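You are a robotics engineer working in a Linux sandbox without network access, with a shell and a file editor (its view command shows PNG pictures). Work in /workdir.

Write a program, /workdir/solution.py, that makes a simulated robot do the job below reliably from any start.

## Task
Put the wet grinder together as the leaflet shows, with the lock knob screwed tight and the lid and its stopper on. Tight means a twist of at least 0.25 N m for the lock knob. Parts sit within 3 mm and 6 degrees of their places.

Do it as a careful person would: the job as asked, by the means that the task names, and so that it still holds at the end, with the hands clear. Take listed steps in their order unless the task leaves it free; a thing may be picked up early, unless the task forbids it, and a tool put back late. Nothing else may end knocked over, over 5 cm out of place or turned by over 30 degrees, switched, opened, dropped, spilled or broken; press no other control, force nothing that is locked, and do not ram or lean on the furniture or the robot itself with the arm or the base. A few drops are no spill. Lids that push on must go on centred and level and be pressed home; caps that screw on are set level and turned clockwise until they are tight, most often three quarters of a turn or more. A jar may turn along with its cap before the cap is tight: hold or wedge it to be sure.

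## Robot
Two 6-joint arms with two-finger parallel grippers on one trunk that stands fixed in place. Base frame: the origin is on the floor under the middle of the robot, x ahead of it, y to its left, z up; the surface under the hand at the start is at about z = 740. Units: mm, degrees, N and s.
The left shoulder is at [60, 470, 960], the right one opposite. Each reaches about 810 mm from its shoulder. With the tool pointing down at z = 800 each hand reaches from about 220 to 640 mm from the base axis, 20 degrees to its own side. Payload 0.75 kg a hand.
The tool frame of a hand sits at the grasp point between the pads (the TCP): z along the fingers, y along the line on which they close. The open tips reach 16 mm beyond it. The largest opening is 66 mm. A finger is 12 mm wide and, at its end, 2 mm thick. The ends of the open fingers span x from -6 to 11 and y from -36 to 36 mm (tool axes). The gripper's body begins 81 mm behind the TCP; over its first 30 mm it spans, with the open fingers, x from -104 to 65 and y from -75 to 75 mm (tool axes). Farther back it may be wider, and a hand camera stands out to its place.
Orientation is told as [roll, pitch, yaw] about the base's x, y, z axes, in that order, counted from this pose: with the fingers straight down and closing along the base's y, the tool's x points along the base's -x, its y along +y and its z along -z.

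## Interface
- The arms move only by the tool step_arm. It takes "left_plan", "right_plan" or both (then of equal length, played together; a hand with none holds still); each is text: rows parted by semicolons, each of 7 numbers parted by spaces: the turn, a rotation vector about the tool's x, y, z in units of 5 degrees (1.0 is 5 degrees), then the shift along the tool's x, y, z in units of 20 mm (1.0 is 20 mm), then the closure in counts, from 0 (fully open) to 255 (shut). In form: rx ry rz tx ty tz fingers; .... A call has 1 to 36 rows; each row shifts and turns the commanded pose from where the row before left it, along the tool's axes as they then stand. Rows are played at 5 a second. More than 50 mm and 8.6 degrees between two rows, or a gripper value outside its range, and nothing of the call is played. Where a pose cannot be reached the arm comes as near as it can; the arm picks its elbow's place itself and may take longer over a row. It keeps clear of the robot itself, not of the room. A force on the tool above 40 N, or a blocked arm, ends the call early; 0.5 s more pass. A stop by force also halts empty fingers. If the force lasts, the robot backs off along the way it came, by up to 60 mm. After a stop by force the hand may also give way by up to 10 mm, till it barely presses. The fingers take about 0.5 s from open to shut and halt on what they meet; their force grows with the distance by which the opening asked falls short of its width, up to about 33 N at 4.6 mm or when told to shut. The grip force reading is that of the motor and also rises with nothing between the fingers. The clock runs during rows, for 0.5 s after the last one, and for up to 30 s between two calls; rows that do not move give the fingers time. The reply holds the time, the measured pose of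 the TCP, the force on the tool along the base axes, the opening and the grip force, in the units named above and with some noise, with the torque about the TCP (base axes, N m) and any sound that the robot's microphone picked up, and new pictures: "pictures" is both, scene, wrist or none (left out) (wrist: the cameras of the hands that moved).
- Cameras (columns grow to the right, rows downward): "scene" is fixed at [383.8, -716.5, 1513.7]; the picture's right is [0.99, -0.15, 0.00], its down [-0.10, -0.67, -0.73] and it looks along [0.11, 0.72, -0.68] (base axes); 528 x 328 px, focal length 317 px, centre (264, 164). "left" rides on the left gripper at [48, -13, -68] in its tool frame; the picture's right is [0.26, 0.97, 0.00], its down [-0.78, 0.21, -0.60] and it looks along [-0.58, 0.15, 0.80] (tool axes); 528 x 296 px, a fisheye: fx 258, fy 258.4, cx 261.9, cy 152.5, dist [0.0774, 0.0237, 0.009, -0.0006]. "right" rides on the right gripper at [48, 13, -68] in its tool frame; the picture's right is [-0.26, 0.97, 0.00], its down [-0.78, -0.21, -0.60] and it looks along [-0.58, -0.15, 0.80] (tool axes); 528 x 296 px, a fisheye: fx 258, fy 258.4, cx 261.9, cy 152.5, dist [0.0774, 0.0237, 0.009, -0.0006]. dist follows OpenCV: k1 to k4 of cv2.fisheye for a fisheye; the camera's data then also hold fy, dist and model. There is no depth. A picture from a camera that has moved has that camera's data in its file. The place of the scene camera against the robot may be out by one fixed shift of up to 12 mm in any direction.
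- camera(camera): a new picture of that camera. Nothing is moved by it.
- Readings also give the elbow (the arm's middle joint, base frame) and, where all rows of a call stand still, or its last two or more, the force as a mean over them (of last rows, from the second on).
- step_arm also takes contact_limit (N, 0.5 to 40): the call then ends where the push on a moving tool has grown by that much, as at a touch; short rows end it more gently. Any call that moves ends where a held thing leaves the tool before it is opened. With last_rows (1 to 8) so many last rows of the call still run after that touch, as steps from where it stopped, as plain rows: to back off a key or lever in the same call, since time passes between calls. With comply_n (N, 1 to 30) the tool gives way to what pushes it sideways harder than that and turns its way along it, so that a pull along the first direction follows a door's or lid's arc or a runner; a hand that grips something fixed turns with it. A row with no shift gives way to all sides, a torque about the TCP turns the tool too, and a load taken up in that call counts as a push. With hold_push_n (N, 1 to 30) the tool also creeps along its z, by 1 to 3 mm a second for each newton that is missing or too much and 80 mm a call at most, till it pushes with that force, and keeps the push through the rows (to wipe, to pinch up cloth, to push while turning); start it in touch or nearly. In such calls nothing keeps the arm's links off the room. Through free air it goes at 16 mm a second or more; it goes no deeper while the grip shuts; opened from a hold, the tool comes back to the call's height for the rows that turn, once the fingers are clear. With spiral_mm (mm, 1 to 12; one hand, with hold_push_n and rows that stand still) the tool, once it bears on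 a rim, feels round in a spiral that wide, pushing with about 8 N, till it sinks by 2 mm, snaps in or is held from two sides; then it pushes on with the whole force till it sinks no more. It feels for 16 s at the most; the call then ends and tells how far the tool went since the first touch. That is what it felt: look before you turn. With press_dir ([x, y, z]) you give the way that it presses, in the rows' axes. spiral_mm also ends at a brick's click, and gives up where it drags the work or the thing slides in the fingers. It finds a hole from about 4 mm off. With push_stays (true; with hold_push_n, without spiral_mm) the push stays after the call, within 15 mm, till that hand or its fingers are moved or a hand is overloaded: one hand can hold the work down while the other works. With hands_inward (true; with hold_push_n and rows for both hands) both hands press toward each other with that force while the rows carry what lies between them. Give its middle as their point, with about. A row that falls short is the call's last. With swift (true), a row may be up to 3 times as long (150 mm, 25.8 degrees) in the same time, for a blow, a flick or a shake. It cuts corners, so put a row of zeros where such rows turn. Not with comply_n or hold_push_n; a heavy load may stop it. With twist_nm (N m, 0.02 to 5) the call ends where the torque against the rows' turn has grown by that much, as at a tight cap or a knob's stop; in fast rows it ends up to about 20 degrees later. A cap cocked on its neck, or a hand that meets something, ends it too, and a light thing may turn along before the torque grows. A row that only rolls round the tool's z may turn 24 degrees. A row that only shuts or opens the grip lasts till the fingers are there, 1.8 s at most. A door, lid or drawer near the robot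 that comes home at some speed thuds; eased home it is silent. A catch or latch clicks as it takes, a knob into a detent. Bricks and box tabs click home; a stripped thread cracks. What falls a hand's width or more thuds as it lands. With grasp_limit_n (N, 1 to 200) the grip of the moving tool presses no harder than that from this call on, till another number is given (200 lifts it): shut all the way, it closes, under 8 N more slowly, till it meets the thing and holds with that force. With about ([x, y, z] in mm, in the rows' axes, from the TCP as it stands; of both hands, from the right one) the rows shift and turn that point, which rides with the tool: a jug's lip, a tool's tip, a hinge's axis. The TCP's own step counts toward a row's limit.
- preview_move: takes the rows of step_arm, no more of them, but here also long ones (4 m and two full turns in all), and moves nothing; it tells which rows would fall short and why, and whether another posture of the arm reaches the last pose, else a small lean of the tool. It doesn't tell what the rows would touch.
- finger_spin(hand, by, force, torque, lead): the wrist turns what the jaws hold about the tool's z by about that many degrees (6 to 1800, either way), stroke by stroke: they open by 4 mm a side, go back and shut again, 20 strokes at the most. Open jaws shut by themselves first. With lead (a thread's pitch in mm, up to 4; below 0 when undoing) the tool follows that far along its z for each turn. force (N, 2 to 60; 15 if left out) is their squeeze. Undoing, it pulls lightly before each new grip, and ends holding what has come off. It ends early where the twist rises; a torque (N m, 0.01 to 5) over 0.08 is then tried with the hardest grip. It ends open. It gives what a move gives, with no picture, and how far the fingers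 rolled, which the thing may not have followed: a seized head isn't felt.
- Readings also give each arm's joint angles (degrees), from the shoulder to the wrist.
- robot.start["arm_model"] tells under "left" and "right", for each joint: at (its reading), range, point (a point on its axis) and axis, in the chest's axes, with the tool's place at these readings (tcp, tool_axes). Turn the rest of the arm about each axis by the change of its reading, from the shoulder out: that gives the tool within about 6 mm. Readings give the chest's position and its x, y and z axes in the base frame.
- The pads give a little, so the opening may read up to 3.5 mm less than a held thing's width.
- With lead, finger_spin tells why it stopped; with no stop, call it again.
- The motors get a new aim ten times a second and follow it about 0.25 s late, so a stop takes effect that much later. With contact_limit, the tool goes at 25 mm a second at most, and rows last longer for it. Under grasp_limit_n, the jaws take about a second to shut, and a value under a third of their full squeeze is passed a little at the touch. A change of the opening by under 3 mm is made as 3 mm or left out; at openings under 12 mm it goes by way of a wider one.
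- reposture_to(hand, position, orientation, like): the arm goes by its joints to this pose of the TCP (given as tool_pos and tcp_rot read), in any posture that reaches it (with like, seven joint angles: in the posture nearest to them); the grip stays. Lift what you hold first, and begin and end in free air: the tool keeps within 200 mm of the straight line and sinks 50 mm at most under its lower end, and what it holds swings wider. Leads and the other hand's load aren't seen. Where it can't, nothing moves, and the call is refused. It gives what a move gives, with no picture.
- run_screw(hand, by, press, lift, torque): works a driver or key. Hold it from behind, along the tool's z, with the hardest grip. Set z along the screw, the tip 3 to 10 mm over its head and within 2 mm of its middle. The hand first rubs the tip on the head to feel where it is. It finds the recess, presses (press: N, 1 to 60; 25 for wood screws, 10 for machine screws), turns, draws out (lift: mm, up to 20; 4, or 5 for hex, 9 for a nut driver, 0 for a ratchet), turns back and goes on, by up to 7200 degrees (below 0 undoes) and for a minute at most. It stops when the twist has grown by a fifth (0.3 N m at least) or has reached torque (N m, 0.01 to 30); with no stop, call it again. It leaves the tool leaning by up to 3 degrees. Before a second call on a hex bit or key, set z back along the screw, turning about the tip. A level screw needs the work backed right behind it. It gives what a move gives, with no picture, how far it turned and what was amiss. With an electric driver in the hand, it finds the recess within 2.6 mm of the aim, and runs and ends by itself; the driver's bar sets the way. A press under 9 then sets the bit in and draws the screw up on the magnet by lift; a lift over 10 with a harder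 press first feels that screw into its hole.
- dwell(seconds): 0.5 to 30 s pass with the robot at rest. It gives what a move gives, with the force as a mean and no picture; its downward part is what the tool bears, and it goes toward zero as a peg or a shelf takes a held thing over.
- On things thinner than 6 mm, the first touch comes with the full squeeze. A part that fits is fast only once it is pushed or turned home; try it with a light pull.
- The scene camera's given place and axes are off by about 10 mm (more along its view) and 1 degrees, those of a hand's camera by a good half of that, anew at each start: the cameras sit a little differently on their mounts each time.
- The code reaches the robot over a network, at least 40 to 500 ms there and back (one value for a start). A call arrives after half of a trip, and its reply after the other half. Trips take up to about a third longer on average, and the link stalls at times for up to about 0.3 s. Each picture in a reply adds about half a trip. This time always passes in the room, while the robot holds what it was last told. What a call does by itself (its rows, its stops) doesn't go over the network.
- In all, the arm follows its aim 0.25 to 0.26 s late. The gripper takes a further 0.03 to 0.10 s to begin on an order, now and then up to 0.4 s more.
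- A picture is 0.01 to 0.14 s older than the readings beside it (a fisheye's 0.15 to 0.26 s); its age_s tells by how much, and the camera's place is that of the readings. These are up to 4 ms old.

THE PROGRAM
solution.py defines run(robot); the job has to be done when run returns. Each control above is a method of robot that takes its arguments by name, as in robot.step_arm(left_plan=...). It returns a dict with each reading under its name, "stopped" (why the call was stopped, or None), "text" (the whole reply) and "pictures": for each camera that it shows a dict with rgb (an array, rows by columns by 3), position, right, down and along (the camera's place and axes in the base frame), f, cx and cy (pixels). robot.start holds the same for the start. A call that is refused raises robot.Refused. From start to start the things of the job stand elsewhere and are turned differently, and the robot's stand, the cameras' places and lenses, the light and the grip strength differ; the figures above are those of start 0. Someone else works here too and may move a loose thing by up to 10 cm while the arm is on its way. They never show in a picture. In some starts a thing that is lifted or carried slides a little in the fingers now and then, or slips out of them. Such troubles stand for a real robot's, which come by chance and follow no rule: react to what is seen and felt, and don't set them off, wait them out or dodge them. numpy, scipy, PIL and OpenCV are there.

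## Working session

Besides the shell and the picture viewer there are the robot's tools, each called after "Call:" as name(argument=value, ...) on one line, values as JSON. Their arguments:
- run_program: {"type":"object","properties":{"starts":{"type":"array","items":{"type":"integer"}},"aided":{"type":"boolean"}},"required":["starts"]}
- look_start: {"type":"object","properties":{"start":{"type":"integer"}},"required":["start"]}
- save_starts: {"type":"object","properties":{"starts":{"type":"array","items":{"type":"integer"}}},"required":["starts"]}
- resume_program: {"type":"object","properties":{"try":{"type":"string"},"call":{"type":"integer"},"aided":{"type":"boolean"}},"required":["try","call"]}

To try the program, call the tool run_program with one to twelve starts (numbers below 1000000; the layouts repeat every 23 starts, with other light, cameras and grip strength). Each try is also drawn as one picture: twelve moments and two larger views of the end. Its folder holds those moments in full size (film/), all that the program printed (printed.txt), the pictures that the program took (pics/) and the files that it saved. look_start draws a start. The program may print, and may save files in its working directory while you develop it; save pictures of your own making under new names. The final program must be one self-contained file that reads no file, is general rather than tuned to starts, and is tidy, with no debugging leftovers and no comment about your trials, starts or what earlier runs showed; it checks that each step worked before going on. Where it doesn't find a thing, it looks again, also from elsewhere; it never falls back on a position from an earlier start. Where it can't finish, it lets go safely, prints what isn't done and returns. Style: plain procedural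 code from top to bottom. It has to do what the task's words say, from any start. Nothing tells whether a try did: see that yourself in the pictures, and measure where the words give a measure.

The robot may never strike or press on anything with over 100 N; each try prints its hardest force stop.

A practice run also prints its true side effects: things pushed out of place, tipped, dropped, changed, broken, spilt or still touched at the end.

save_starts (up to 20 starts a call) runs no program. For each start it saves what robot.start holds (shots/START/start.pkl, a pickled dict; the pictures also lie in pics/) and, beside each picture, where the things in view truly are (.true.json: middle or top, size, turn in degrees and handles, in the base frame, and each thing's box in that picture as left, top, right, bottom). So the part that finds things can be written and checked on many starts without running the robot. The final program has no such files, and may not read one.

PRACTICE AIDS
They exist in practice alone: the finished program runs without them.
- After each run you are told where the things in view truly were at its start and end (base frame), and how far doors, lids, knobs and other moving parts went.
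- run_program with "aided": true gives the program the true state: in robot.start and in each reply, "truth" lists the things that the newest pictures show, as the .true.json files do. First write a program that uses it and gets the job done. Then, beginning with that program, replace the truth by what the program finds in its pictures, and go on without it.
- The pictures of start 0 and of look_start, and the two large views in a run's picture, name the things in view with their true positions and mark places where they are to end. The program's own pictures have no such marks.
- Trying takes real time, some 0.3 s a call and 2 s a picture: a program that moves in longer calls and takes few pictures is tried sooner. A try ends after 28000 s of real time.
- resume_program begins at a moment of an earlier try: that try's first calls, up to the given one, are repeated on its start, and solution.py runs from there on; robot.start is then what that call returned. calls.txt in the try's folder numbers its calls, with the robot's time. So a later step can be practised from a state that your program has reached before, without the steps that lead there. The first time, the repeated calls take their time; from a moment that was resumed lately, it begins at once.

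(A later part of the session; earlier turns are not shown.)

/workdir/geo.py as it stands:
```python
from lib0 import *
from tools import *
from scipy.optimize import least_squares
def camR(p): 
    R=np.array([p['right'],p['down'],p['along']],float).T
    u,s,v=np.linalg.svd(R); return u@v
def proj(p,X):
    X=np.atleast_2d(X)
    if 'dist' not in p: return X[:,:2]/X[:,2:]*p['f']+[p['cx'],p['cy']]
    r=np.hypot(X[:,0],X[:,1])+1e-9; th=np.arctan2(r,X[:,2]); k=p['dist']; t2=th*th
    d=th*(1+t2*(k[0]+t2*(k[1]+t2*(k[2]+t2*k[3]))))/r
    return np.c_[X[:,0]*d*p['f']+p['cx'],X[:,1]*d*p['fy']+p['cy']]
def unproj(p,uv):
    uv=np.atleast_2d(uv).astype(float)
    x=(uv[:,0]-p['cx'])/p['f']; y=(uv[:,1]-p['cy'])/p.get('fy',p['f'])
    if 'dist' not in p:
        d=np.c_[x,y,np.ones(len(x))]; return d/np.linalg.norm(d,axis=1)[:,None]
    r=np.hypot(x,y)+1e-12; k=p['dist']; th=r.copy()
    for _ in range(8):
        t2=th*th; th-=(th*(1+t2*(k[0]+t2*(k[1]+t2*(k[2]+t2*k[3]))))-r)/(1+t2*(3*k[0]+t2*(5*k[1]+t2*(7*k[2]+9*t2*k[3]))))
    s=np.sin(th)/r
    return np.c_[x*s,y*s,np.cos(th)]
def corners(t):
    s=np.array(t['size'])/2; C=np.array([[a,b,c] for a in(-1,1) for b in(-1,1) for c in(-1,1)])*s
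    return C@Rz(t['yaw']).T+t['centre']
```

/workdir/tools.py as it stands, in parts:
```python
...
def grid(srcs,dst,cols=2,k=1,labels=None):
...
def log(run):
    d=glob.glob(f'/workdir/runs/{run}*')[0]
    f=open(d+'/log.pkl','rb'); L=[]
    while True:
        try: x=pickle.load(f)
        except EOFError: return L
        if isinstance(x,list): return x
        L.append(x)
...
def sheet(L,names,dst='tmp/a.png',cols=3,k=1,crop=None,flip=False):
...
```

```bash
cd /workdir; cat kba.py; cat sfm.py; ls runs; ls tmp | head -80
```

```text
from sfm import *
np.set_printoptions(precision=2)
def axes(h,q):
    s=SG[h]; A=Rz(s*q[0])@Ry(q[1]); e=SH[h]+A@[59.5,0,300.]
    B=A@Ry(q[3]); w=e+B@[0,0,FA]; C=B@Rz(s*q[4]); R=C@Ry(q[5])@Rz(s*q[6])
    return np.array([[0,0,s],A[:,1],A[:,1],s*B[:,2],C[:,1],s*R[:,2]]),np.array([SH[h],SH[h],e,w,w,w])
IX=[0,1,3,4,5,6]
def campose(v,x,extra=None):
    h=v['h']; q=v['q'].copy(); p0,Ra=fk(h,q)[:2]; q[IX]+=x[:6]
    if len(x)>12: q[IX]+=extra(v,x[12:])
    p1,Rb=fk(h,q)[:2]; D=Rb@Ra.T
    return p1+D@(v['c0']-p0)+Rb@x[6:9],Rb@Rot.from_rotvec(np.radians(x[9:12])).as_matrix()@Ra.T@v['R0']
def kba(V,T,X,npar=12,extra=None,it=12,sig=None,sc=.7,x0=None,zp=None):
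    ci=np.array([a for t in T for a,_ in t]); pi=np.array([k for k,t in enumerate(T) for _ in t]); ob=np.array([V[a]['r'][b] for t in T for a,b in t])
    e1=np.cross(ob,[0,1,0]); e1/=np.linalg.norm(e1,axis=1)[:,None]; Bs=np.stack([e1,np.cross(ob,e1)],1)*258
    N=len(ci); x=np.zeros((2,npar)) if x0 is None else x0.copy(); hi=np.array([v['h']=='right' for v in V]).astype(int)
    pw=np.tile(1/np.r_[[3]*6,[10]*3,[1]*3,[1]*(npar-12)]**2.,2)*.1
    for k in range(it):
        P=[campose(v,x[a],extra) for v,a in zip(V,hi)]; C=np.array([p[0] for p in P]); R=np.array([p[1] for p in P])
        G=np.zeros((len(V),6,2*npar))
        for i,v in enumerate(V):
            for j in range(npar):
                y=x[hi[i]].copy(); y[j]+=1e-3; c,r=campose(v,y,extra); M=R[i].T@r
                G[i,:,hi[i]*npar+j]=np.r_[c-C[i],M[2,1],M[0,2],M[1,0]]*1e3
        Y=np.einsum('nji,nj->ni',R[ci],X[pi]-C[ci]); d=np.linalg.norm(Y,axis=1); u=Y/d[:,None]
        res=np.einsum('nij,nj->ni',Bs,u); e=np.linalg.norm(res,axis=1)
        s=max(sc,20*0.4**k); w=1/np.sqrt(1+(e/s)**2)
        Jy=Bs@(np.eye(3)-u[:,:,None]*u[:,None,:])/d[:,None,None]*w[:,None,None]
        Jx=Jy@R[ci].transpose(0,2,1); Jc=np.concatenate([-Jx,Jy@skew(Y)],2)@G[ci]; r=res*w[:,None]
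        Hp=np.zeros((len(X),3,3)); np.add.at(Hp,pi,Jx.transpose(0,2,1)@Jx); 
        if zp is not None: zw=np.where(zp>0,4./(1+((X[:,2]-zp)/1.)**2*(k>3)),0); Hp[:,2,2]+=zw
        Hi=np.linalg.inv(Hp+np.eye(3)*1e-5)
        W=np.zeros((len(X),2*npar,3)); np.add.at(W,pi,Jc.transpose(0,2,1)@Jx)
        gx=np.zeros((len(X),3)); np.add.at(gx,pi,np.einsum('nij,ni->nj',Jx,r))
        if zp is not None: gx[:,2]+=zw*(X[:,2]-zp)
        A=Jc.reshape(-1,2*npar); H=A.T@A-np.einsum('nij,nkj->ik',W@Hi,W)+np.diag(pw); g=A.T@r.ravel()-np.einsum('nij,nj->i',W@Hi,gx)+pw*x.ravel()
        dx=-np.linalg.solve(H,g); X=X-np.einsum('nij,nj->ni',Hi,gx+np.einsum('nij,i->nj',W,dx)); x+=dx.reshape(2,-1)
    print('median',np.median(e).round(4),'cost',np.log1p((e/sc)**2).mean().round(4)); 
    return x,X,np.sqrt(np.diag(np.linalg.inv(H))).reshape(2,-1)*.4
def tau(v):
    h=v['h'];q=v['q']; ax,pt=axes(h,q); p,R,e,w=fk(h,q); g=np.array([0,0,-1.]); hand=w+R[:,2]*100
    return np.array([0,ax[1]@np.cross(.8*(e-pt[1])*.5+.9*((e+w)/2-pt[1])+.9*(hand-pt[1]),g),ax[2]@np.cross(.9*((e+w)/2-e)+.9*(hand-e),g),ax[3]@np.cross(.9*(hand-w),g),ax[4]@np.cross(.9*(hand-w),g),ax[5]@np.cross(-R[:,0]*20,g)])/100
def ftau(v):
    ax,pt=axes(v['h'],v['q']); p=v['tool'][0]
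    return np.einsum('ij,ij->i',ax,np.cross(p-pt,v['F']))/1000
if __name__=='__main__':
  for s in (0,1,2,23):
    d=pickle.load(open(f'shots/{s}/start.pkl','rb'))
    for h in('left','right'):
        p,R=pose(h,d); c=d['pictures'][h]; print(s,h,R.T@(c['position']-p),(R.T@camR(c)).T.ravel(),c['f'],c['fy'],c['cx'],c['cy'],c['dist'],fk(h,d[h+'_joint angles'])[0]-p)
  for name in ('007_start0','007_start23'):
    V,T,X=pickle.load(open(f'tmp/sfm_{name}.pkl','rb'))
    x,X2,sd=kba(V,T,X); print(x); print(sd)
    k=(np.abs(X2[:,2]-740)<6)&(X2[:,0]<1000)&(np.abs(X2[:,1])<600); A=np.c_[np.ones(k.sum()),(X2[k,:2]-[500,0])/100]; print('table',least_squares(lambda a:A@a-X2[k,2],[740,0,0],loss='cauchy').x)
    pickle.dump((x,X2),open(f'tmp/kba_{name}.pkl','wb'))
    print('sag');print(kba(V,T,X,18,lambda v,y:y*tau(v))[0])
    print('fric');print(kba(V,T,X,18,lambda v,y:y*ftau(v))[0])
from geo import *
import scipy.sparse as sp, scipy.sparse.linalg as spl
def fmask(h,L):
    a=np.array([r['pictures'][h]['rgb'].astype(np.float32) for n,r in L if h in r['pictures']])
    ch=(a.max(3)-a.min(3)).mean(0); 
    m=(cv2.GaussianBlur(ch,(0,0),1)>30).astype(np.uint8)
    return cv2.erode(m,np.ones((9,9),np.uint8))*255
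def feats(p,mask):
    g=cv2.cvtColor(p['rgb'],cv2.COLOR_RGB2GRAY)
    k,d=cv2.SIFT_create(1500,contrastThreshold=0.015,enable_precise_upscale=True).detectAndCompute(g,mask)
    d=np.sqrt(d/d.sum(1,keepdims=True))
    return np.array([x.pt for x in k]),d
def skew(v):
    K=np.zeros((len(v),3,3)); K[:,0,1]=-v[:,2];K[:,0,2]=v[:,1];K[:,1,0]=v[:,2];K[:,1,2]=-v[:,0];K[:,2,0]=-v[:,1];K[:,2,1]=v[:,0]; return K
def tracks(V):
    par={}
    def find(a):
        while par.setdefault(a,a)!=a: a=par[a]
        return a
    for i,a in enumerate(V):
        for j in range(i):
            b=V[j]
            if a['R'][:,2]@b['R'][:,2]<0.2: continue
            Sm=a['d']@b['d'].T; m=Sm.argmax(1); s=np.sort(Sm,1)[:,-2:]
            d1=np.sqrt(np.maximum(2-2*s[:,1],0)); d2=np.sqrt(2-2*s[:,0])
            I=np.where((d1<0.8*d2)&(Sm.argmax(0)[m]==np.arange(len(m))))[0]; J=m[I]
            if len(I)<12: continue
            ra=a['r'][I]; rb=b['r'][J]; t=b['c']-a['c']
            if np.linalg.norm(t)>40:
                n=np.cross(t,ra@a['R'].T); n/=np.linalg.norm(n,axis=1)[:,None]
                k=np.abs((n*(rb@b['R'].T)).sum(1))<0.25; I,J,ra,rb=I[k],J[k],ra[k],rb[k]
            if len(I)<12: continue
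            E,k=cv2.findEssentialMat(ra[:,:2]/ra[:,2:],rb[:,:2]/rb[:,2:],np.eye(3),cv2.RANSAC,.999,1./258)
            if k is None or k.sum()<12: continue
            for x,y in zip(I[k.ravel()>0],J[k.ravel()>0]):
                par[find((i,x))]=find((j,y))
    T={}
    for a in list(par): T.setdefault(find(a),[]).append(a)
    return [t for t in T.values() if len(t)>=3 and len({a for a,_ in t})==len(t)]
def triang(C,D):
    P=np.eye(3)-D[:,:,None]*D[:,None,:]
    return np.linalg.solve(P.sum(0)+1e-9*np.eye(3),np.einsum('nij,nj->i',P,C))
def ba(V,T,X,it=20,sig=(30,.2),sc=1.5):
    ci=np.array([a for t in T for a,_ in t]); pi=np.array([k for k,t in enumerate(T) for _ in t]); ob=np.array([V[a]['r'][b] for t in T for a,b in t])
    e1=np.cross(ob,[0,1,0]); e1/=np.linalg.norm(e1,axis=1)[:,None]; Bs=np.stack([e1,np.cross(ob,e1)],1)*258
    n=len(V); N=len(ci)
    for k in range(it):
        R=np.array([v['R'] for v in V]); C=np.array([v['c'] for v in V])
        Y=np.einsum('nji,nj->ni',R[ci],X[pi]-C[ci]); d=np.linalg.norm(Y,axis=1); u=Y/d[:,None]
        res=np.einsum('nij,nj->ni',Bs,u); e=np.linalg.norm(res,axis=1); e[(u*ob).sum(1)<0]=1e3
        s=max(sc,20*0.6**k); w=1/np.sqrt(1+(e/s)**2)
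        Jy=Bs@(np.eye(3)-u[:,:,None]*u[:,None,:])/d[:,None,None]*w[:,None,None]
        Jx=Jy@R[ci].transpose(0,2,1); Jc=np.concatenate([-Jx,Jy@skew(Y)],2)
        rr=np.arange(2*N).reshape(N,2,1)
        A=sp.csr_matrix((Jc.ravel(),(np.broadcast_to(rr,Jc.shape).ravel(),np.broadcast_to((ci[:,None]*6+np.arange(6))[:,None,:],Jc.shape).ravel())),(2*N,6*n))
        B=sp.csr_matrix((Jx.ravel(),(np.broadcast_to(rr,Jx.shape).ravel(),np.broadcast_to((pi[:,None]*3+np.arange(3))[:,None,:],Jx.shape).ravel())),(2*N,3*len(X)))
        r=(res*w[:,None]).ravel()
        Hp=np.zeros((len(X),3,3)); np.add.at(Hp,pi,Jx.transpose(0,2,1)@Jx); Hp+=np.eye(3)*2e-4
        Hi=sp.bsr_matrix((np.linalg.inv(Hp),np.arange(len(X)),np.arange(len(X)+1))).tocsr()
        W=A.T@B; pw=np.tile([1/sig[0]**2]*3+[1/sig[1]**2]*3,n)
        pr=np.concatenate([np.r_[v['c']-v['c0'],Rot.from_matrix(v['R0'].T@v['R']).as_rotvec()] for v in V])
        Hs=(A.T@A-W@Hi@W.T).toarray()+np.diag(pw); g=A.T@r-W@(Hi@(B.T@r))+pw*pr
        dc=-np.linalg.solve(Hs,g); X=X-(Hi@(B.T@r+W.T@dc)).reshape(-1,3)
        for v,x in zip(V,dc.reshape(-1,6)): v['c']=v['c']+x[:3]; v['R']=v['R']@Rot.from_rotvec(x[3:]).as_matrix()
    for i,v in enumerate(V): v['n']=int(((ci==i)&(e<2)).sum())
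    print('median err',np.median(e),'inl',(e<2).mean(),N)
    return X,e,pi
def run(name,ML=None):
    L=log(name); M={h:fmask(h,ML or L) for h in('left','right')}; V=[]
    for k,(n,r) in enumerate(L):
        for h in('left','right'):
            if h in r['pictures']:
                p=r['pictures'][h]; uv,d=feats(p,M[h])
                V.append(dict(k=k,h=h,name=n,uv=uv,d=d,r=unproj(p,uv),c=np.array(p['position']),R=camR(p),c0=np.array(p['position']),R0=camR(p),q=np.array(r[h+'_joint angles']),F=r[h+'_ft_force'],tool=pose(h,r)))
    T=tracks(V); X=[];T2=[]
    for t in T:
        C=np.array([V[a]['c'] for a,b in t]); D=np.array([V[a]['R']@V[a]['r'][b] for a,b in t])
        if (D@D.T).min()>np.cos(.15): continue
        x=triang(C,D)
        if ((x-C)*D).sum(1).min()>40: X.append(x);T2.append(t)
    X,e,pi=ba(V,T2,np.array(X))
    good=np.array([e[pi==k].max()<4 for k in range(len(X))])
    T2=[t for t,g in zip(T2,good) if g]; X,e,pi=ba(V,T2,X[good],sc=.7)
    for v in V: v.pop('d')
    pickle.dump((V,T2,X),open(f'tmp/sfm_{name}.pkl','wb'))
    return V,T2,X
if __name__=='__main__':
    for name in sys.argv[1:]:
        V,T,X=run(name)
        for v in V[::4]: print(v['k'],v['h'],v['name'],v['n'],v['c']-v['c0'],np.degrees(Rot.from_matrix(v['R']@v['R0'].T).as_rotvec()),v['q'])
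002_start1
004_start0
005_start0
006_start0
007_start0
007_start23
008_start0
009_start0
009_start1
a.png
b.png
kba_007_start0.pkl
kba_007_start23.pkl
sfm_007_start0.pkl
sfm_007_start23.pkl
```

```bash
cd /workdir; ls start0/pics runs/006_start0 runs/005_start0/pics; python3 -c "
from tools import *
L=log('006')
for i,(n,r) in enumerate(L): print(i,n,list(r['pictures']),end='; ')
import pickle
d=pickle.load(open('shots/0/start.pkl','rb'))
print(d.keys())
"; cat shots/0/pics/000_scene.true.json
```

```text
runs/005_start0/pics:
000_left.json
000_left.png
000_right.json
000_right.png
000_scene.json
000_scene.png
001_right.json
001_right.png
002_right.json
002_right.png
004_right.json
004_right.png
005_right.json
005_right.png
006_right.json
006_right.png
007_right.json
007_right.png
009_right.json
009_right.png
010_right.json
010_right.png
011_left.json
011_left.png
013_left.json
013_left.png
014_left.json
014_left.png
015_left.json
015_left.png
017_left.json
017_left.png
018_left.json
018_left.png

runs/006_start0:
calls.txt
film
film.png
log.pkl
pics
printed.txt
solution.py

start0/pics:
000_left.json
000_left.png
000_right.json
000_right.png
000_scene.json
000_scene.png
0 holder ['right']; 1 holder ['right']; 2 holder ['right']; 3 holder ['right']; 4 holder ['right']; 5 holder ['right']; 6 holder ['right']; 7 holder ['right']; 8 holder ['right']; 9 holder ['right']; 10 roller ['right']; 11 roller ['right']; 12 roller ['right']; 13 roller ['right']; 14 roller ['right']; 15 roller ['right']; 16 roller ['right']; 17 roller ['right']; 18 roller ['right']; 19 roller ['right']; 20 wiper ['right']; 21 wiper ['right']; 22 wiper ['right']; 23 wiper ['right']; 24 wiper ['right']; 25 wiper ['right']; 26 wiper ['right']; 27 wiper ['right']; 28 wiper ['right']; 29 stopper ['right'];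 30 stopper ['right']; 31 stopper ['right']; 32 stopper ['right']; 33 plate ['right']; 34 plate ['right']; 35 plate ['right']; 36 plate ['right']; 37 knob ['right']; 38 knob ['right']; 39 knob ['right']; 40 knob ['right']; 41 ring ['right']; 42 ring ['right']; 43 ring ['right']; 44 post ['left']; 45 post ['left']; 46 post ['left']; 47 post ['left']; 48 post ['left']; 49 post ['left']; 50 drum ['left']; 51 drum ['left']; 52 drum ['left']; 53 drum ['left']; 54 lid ['left']; 55 lid ['left']; 56 lid ['left']; dict_keys(['stopped', 'text', 't', 'left_tool_pos', 'left_tcp_rot', 'left_ft_force', 'left_wrist_torque', 'left_opening', 'left_grip_force', 'left_joint angles', 'left_elbow', 'right_tool_pos', 'right_tcp_rot', 'right_ft_force', 'right_wrist_torque', 'right_opening', 'right_grip_force', 'right_joint angles', 'right_elbow', 'chest position', 'chest axes', 'pictures', 'arm_model'])
{"time_s": 0.0, "things": [{"name": "grinder base", "centre": [500.0, 86.0, 875.0], "size": [248.0, 252.0, 270.0], "yaw": -76.0, "tilt": 0, "foot_top_z": [740.0, 1009.0], "box": [219, 106, 304, 199]}, {"name": "grinder drum", "centre": [390.0, 421.0, 795.0], "size": [213.0, 213.0, 95.0], "yaw": 86.0, "tilt": 0, "foot_top_z": [748.0, 843.0], "box": [195, 87, 248, 133]}, {"name": "roller holder", "centre": [680.0, -166.0, 771.0], "size": [63.0, 63.0, 62.0], "yaw": 92.0, "tilt": 0, "foot_top_z": [740.0, 802.0], "box": [320, 201, 347, 232]}, {"name": "stone roller", "centre": [419.0, -137.0, 782.0], "size": [67.0, 68.0, 68.0], "yaw": -90.0, "tilt": 6, "foot_top_z": [744.0, 819.0], "box": [232, 205, 257, 233]}, {"name": "batter wiper", "centre": [390.0, -368.0, 785.0], "size": [78.0, 18.0, 74.0], "yaw": -90.0, "tilt": 0, "foot_top_z": [748.0, 822.0], "box": [237, 271, 246, 317]}, {"name": "stone roller",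 "centre": [419.0, -242.0, 782.0], "size": [67.0, 68.0, 68.0], "yaw": -90.0, "tilt": 6, "foot_top_z": [744.0, 819.0], "box": [235, 236, 263, 265]}, {"name": "batter wiper", "centre": [450.0, -368.0, 785.0], "size": [78.0, 18.0, 74.0], "yaw": -90.0, "tilt": 0, "foot_top_z": [748.0, 822.0], "box": [262, 268, 272, 313]}, {"name": "pressure plate", "centre": [576.0, -198.0, 756.0], "size": [62.0, 62.0, 16.0], "yaw": 180.0, "tilt": 0, "foot_top_z": [748.0, 764.0], "box": [290, 225, 312, 243]}, {"name": "buffer ring", "centre": [736.0, -302.0, 746.0], "size": [24.0, 23.0, 12.0], "yaw": -155.0, "tilt": 0, "foot_top_z": [740.0, 752.0], "box": [362, 254, 372, 264]}, {"name": "grinder lid", "centre": [645.0, 496.0, 792.0], "size": [216.0, 216.0, 88.0], "yaw": 73.0, "tilt": 0, "foot_top_z": [748.0, 836.0], "box": [254, 85, 303, 117]}, {"name": "lid stopper", "centre": [508.0, -305.0, 763.0], "size": [48.0, 48.0, 30.0], "yaw": 90.0, "tilt": 0, "foot_top_z": [748.0, 778.0], "box": [276, 260, 295, 278]}, {"name": "lock knob", "centre": [643.0, -360.0, 752.0], "size": [38.0, 38.0, 24.0], "yaw": 77.0, "tilt": 0, "foot_top_z": [740.0, 764.0], "box": [334, 274, 350, 291]}, {"name": "draining board", "centre": [490.0, -260.0, 751.0], "size": [330.0, 270.0, 22.0], "yaw": -90.0, "tilt": 0, "foot_top_z": [740.0, 762.0], "box": [222, 206, 343, 328]}]}
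```

View /workdir/start0/pics/000_scene.png

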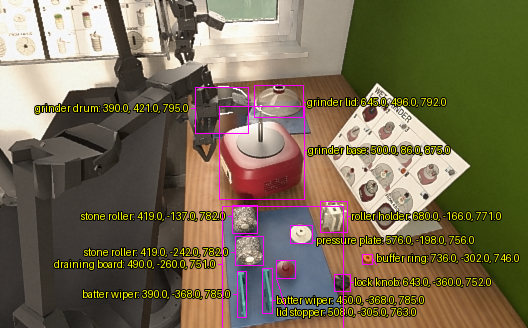

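```bash
cd /workdir; python3 -c "
from tools import *
L=log('006')
sheet(L,list(range(0,10)),'tmp/a.png',cols=3,k=1,flip=False)
sheet(L,list(range(10,29,2))+[27,25],'tmp/b.png',cols=3,k=1,flip=False)
sheet(L,list(range(44,57)),'tmp/c.png',cols=3,k=1,flip=False)
"
```

```text
(no output)
```

View /workdir/tmp/a.png

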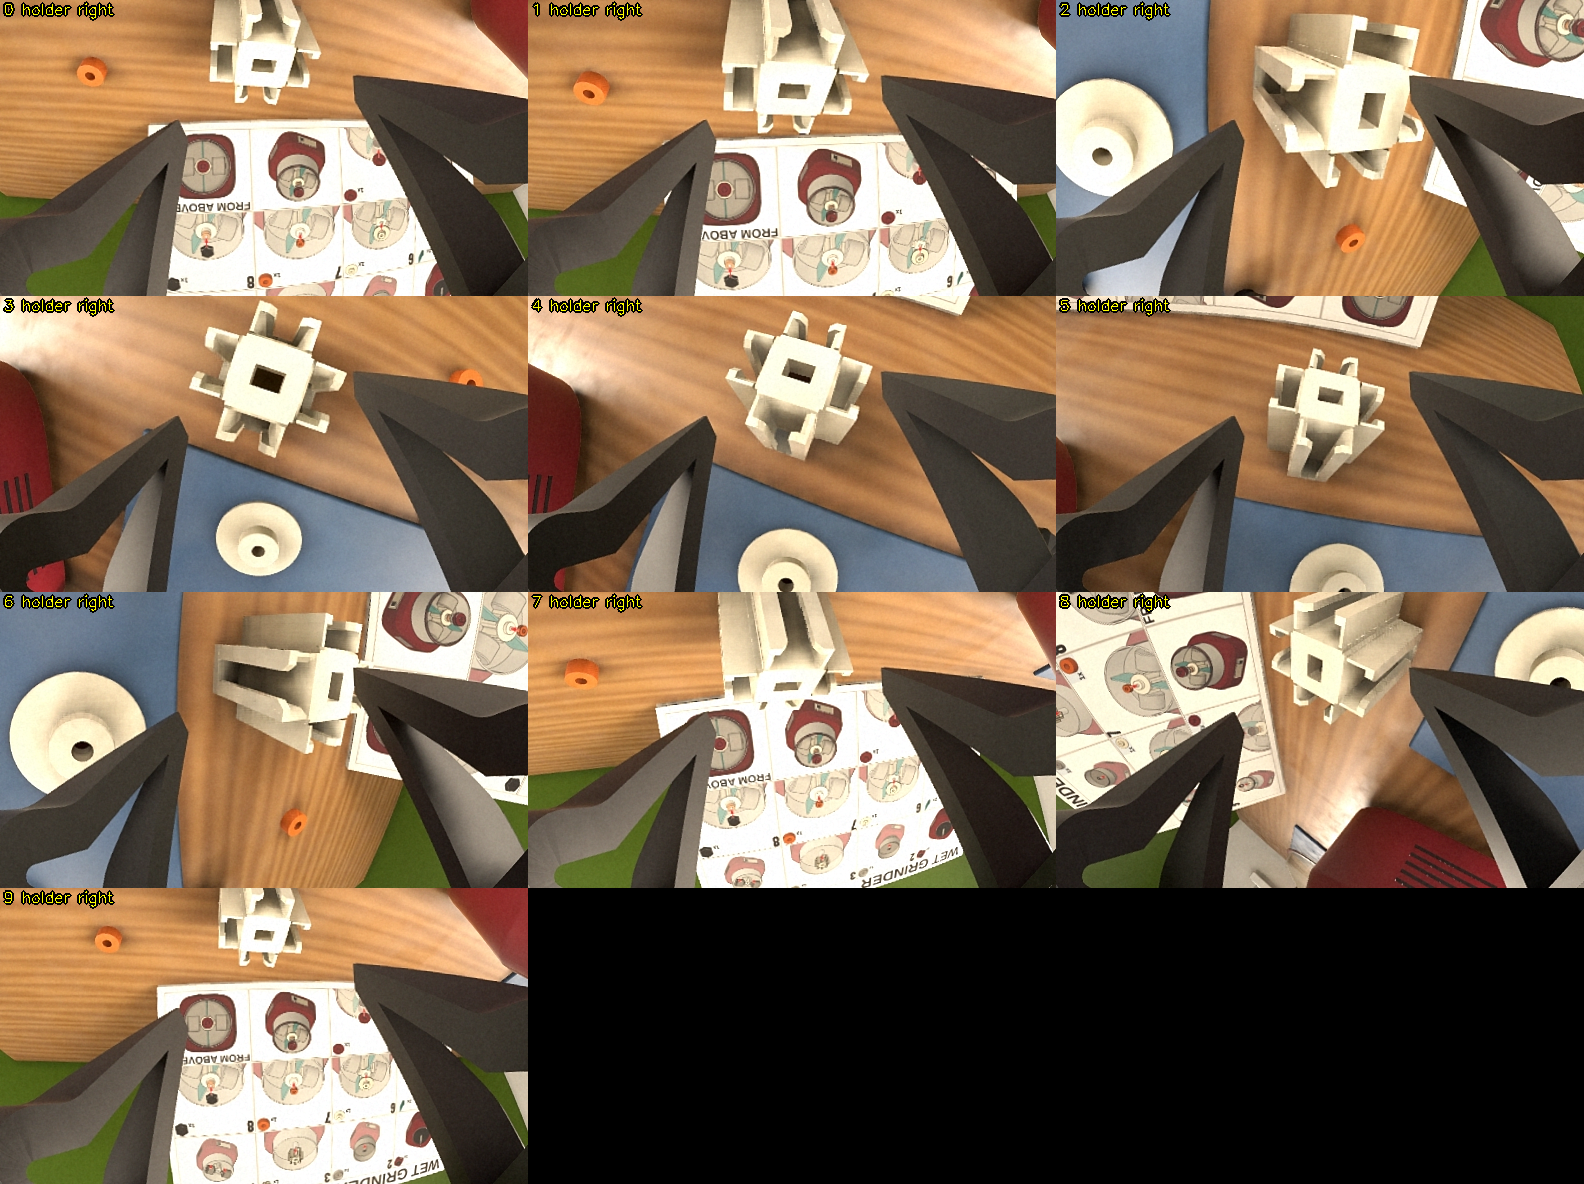

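View /workdir/tmp/b.png

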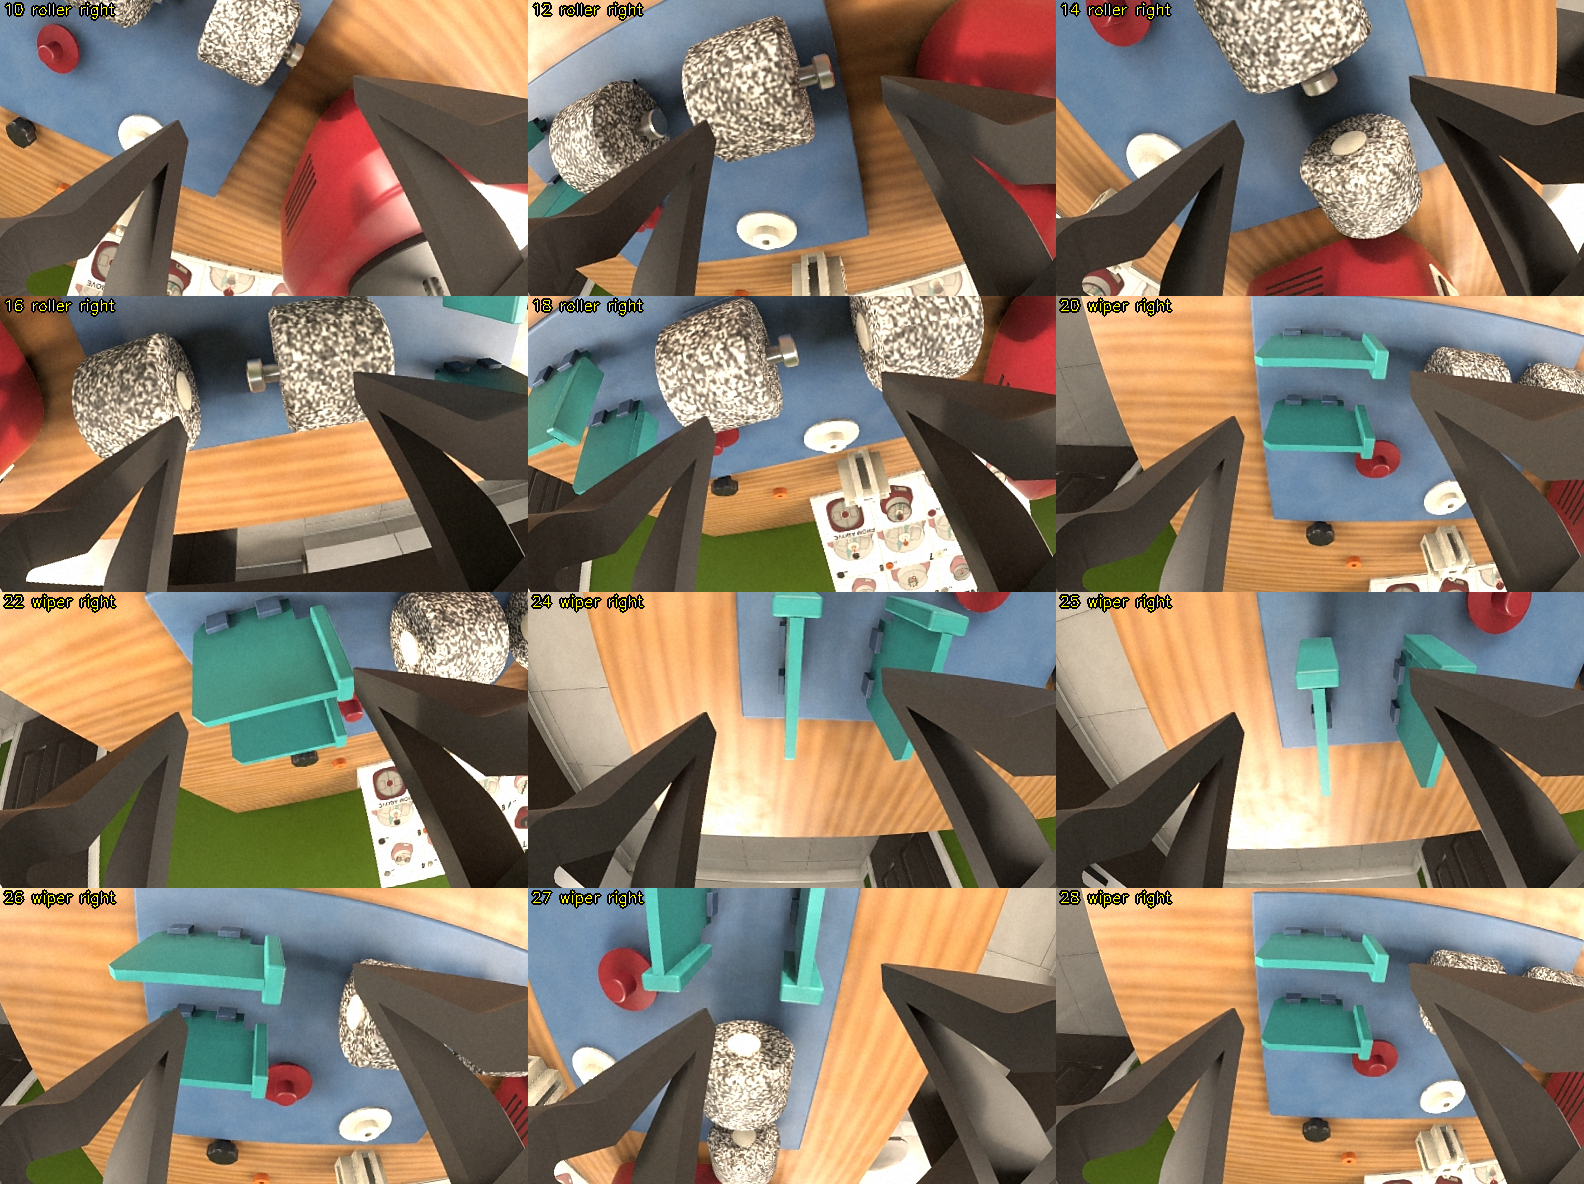

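View /workdir/tmp/c.png

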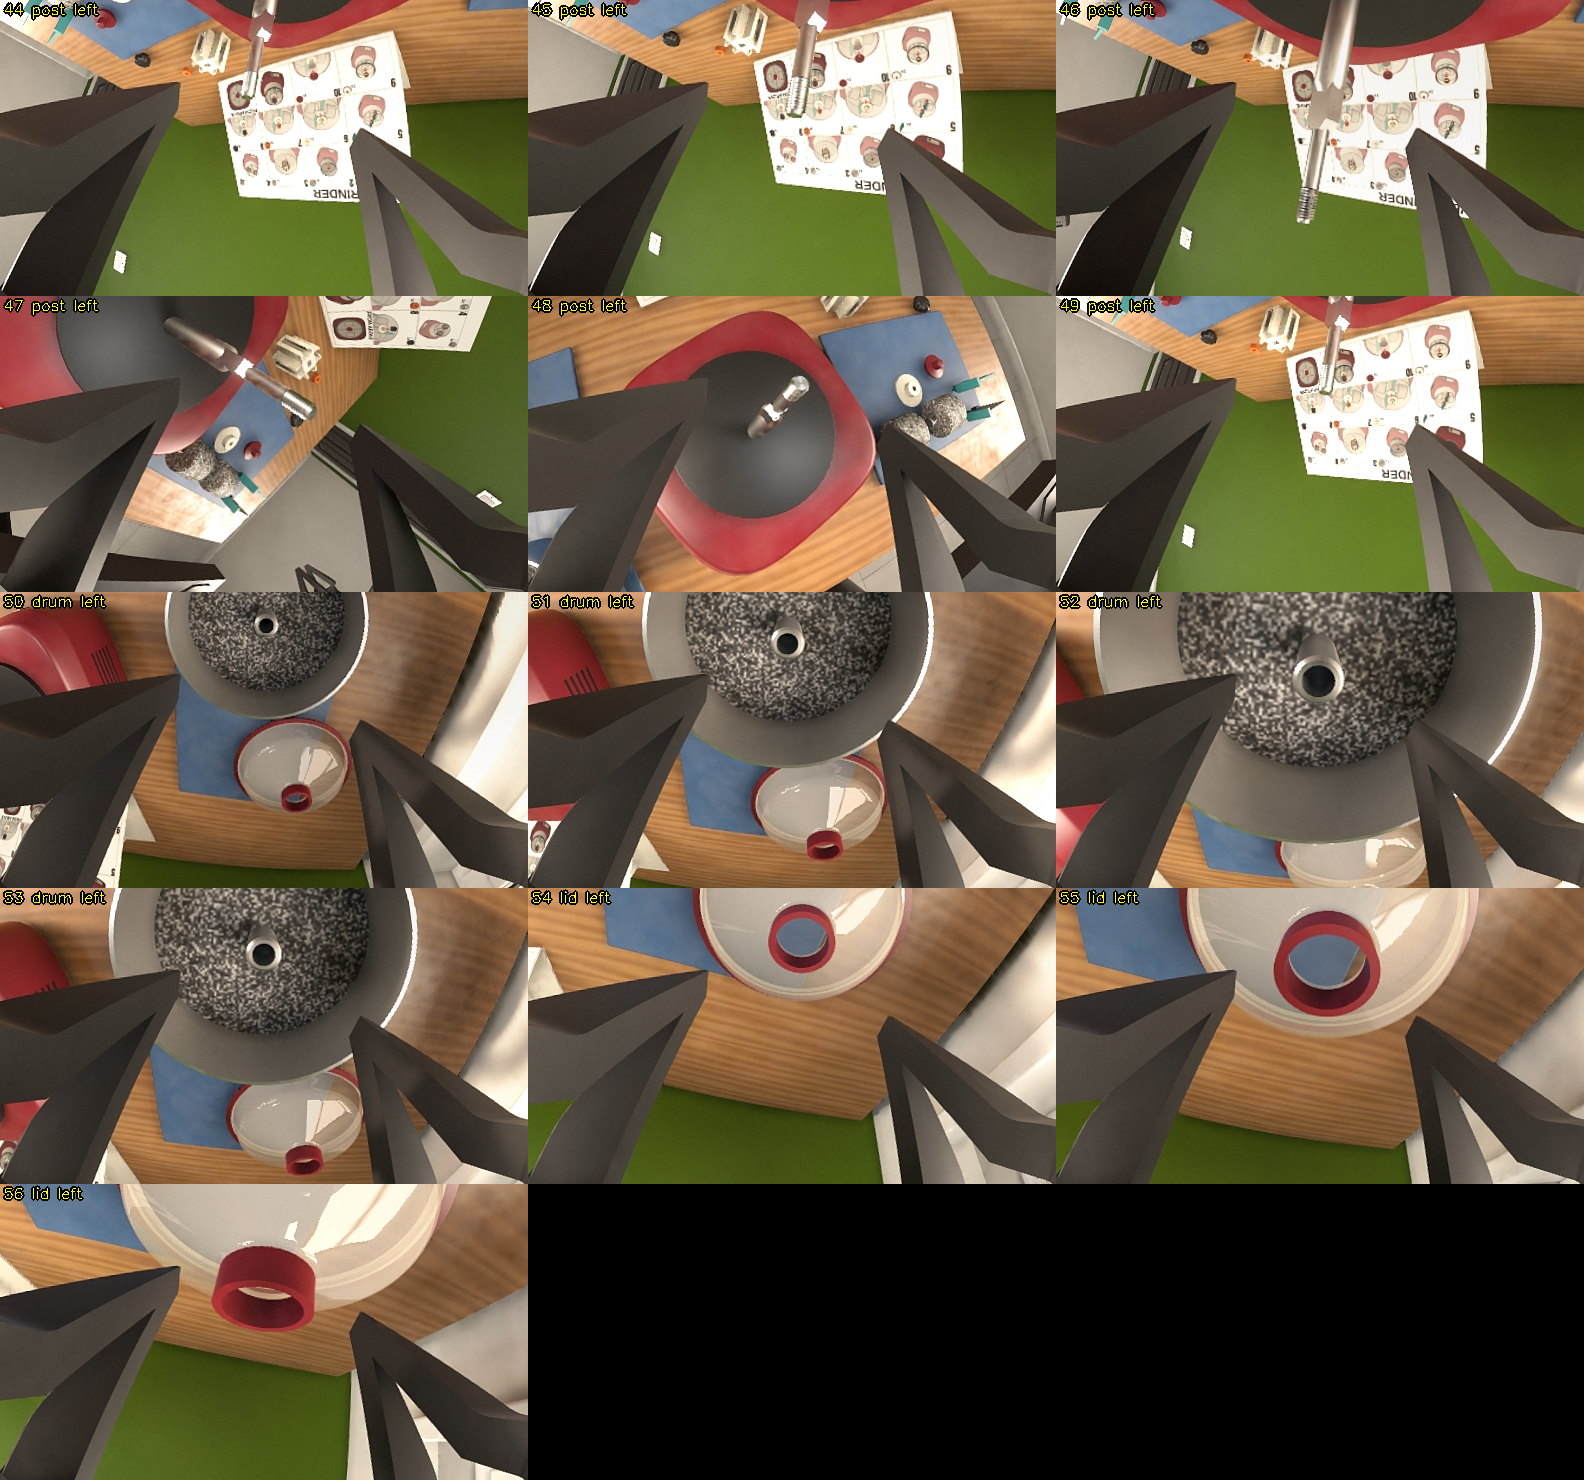

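```bash
cd /workdir; python3 -c "
from tools import *
import glob
fs=sorted(glob.glob('runs/005_start0/pics/*.png'))[3:]
grid([cv2.imread(f) for f in fs],'tmp/a.png',cols=3,k=1,labels=[f[-13:] for f in fs])
L=log('006')
sheet(L,list(range(29,44)),'tmp/b.png',cols=3,k=1,flip=False)
"
```

```text
(no output)
```

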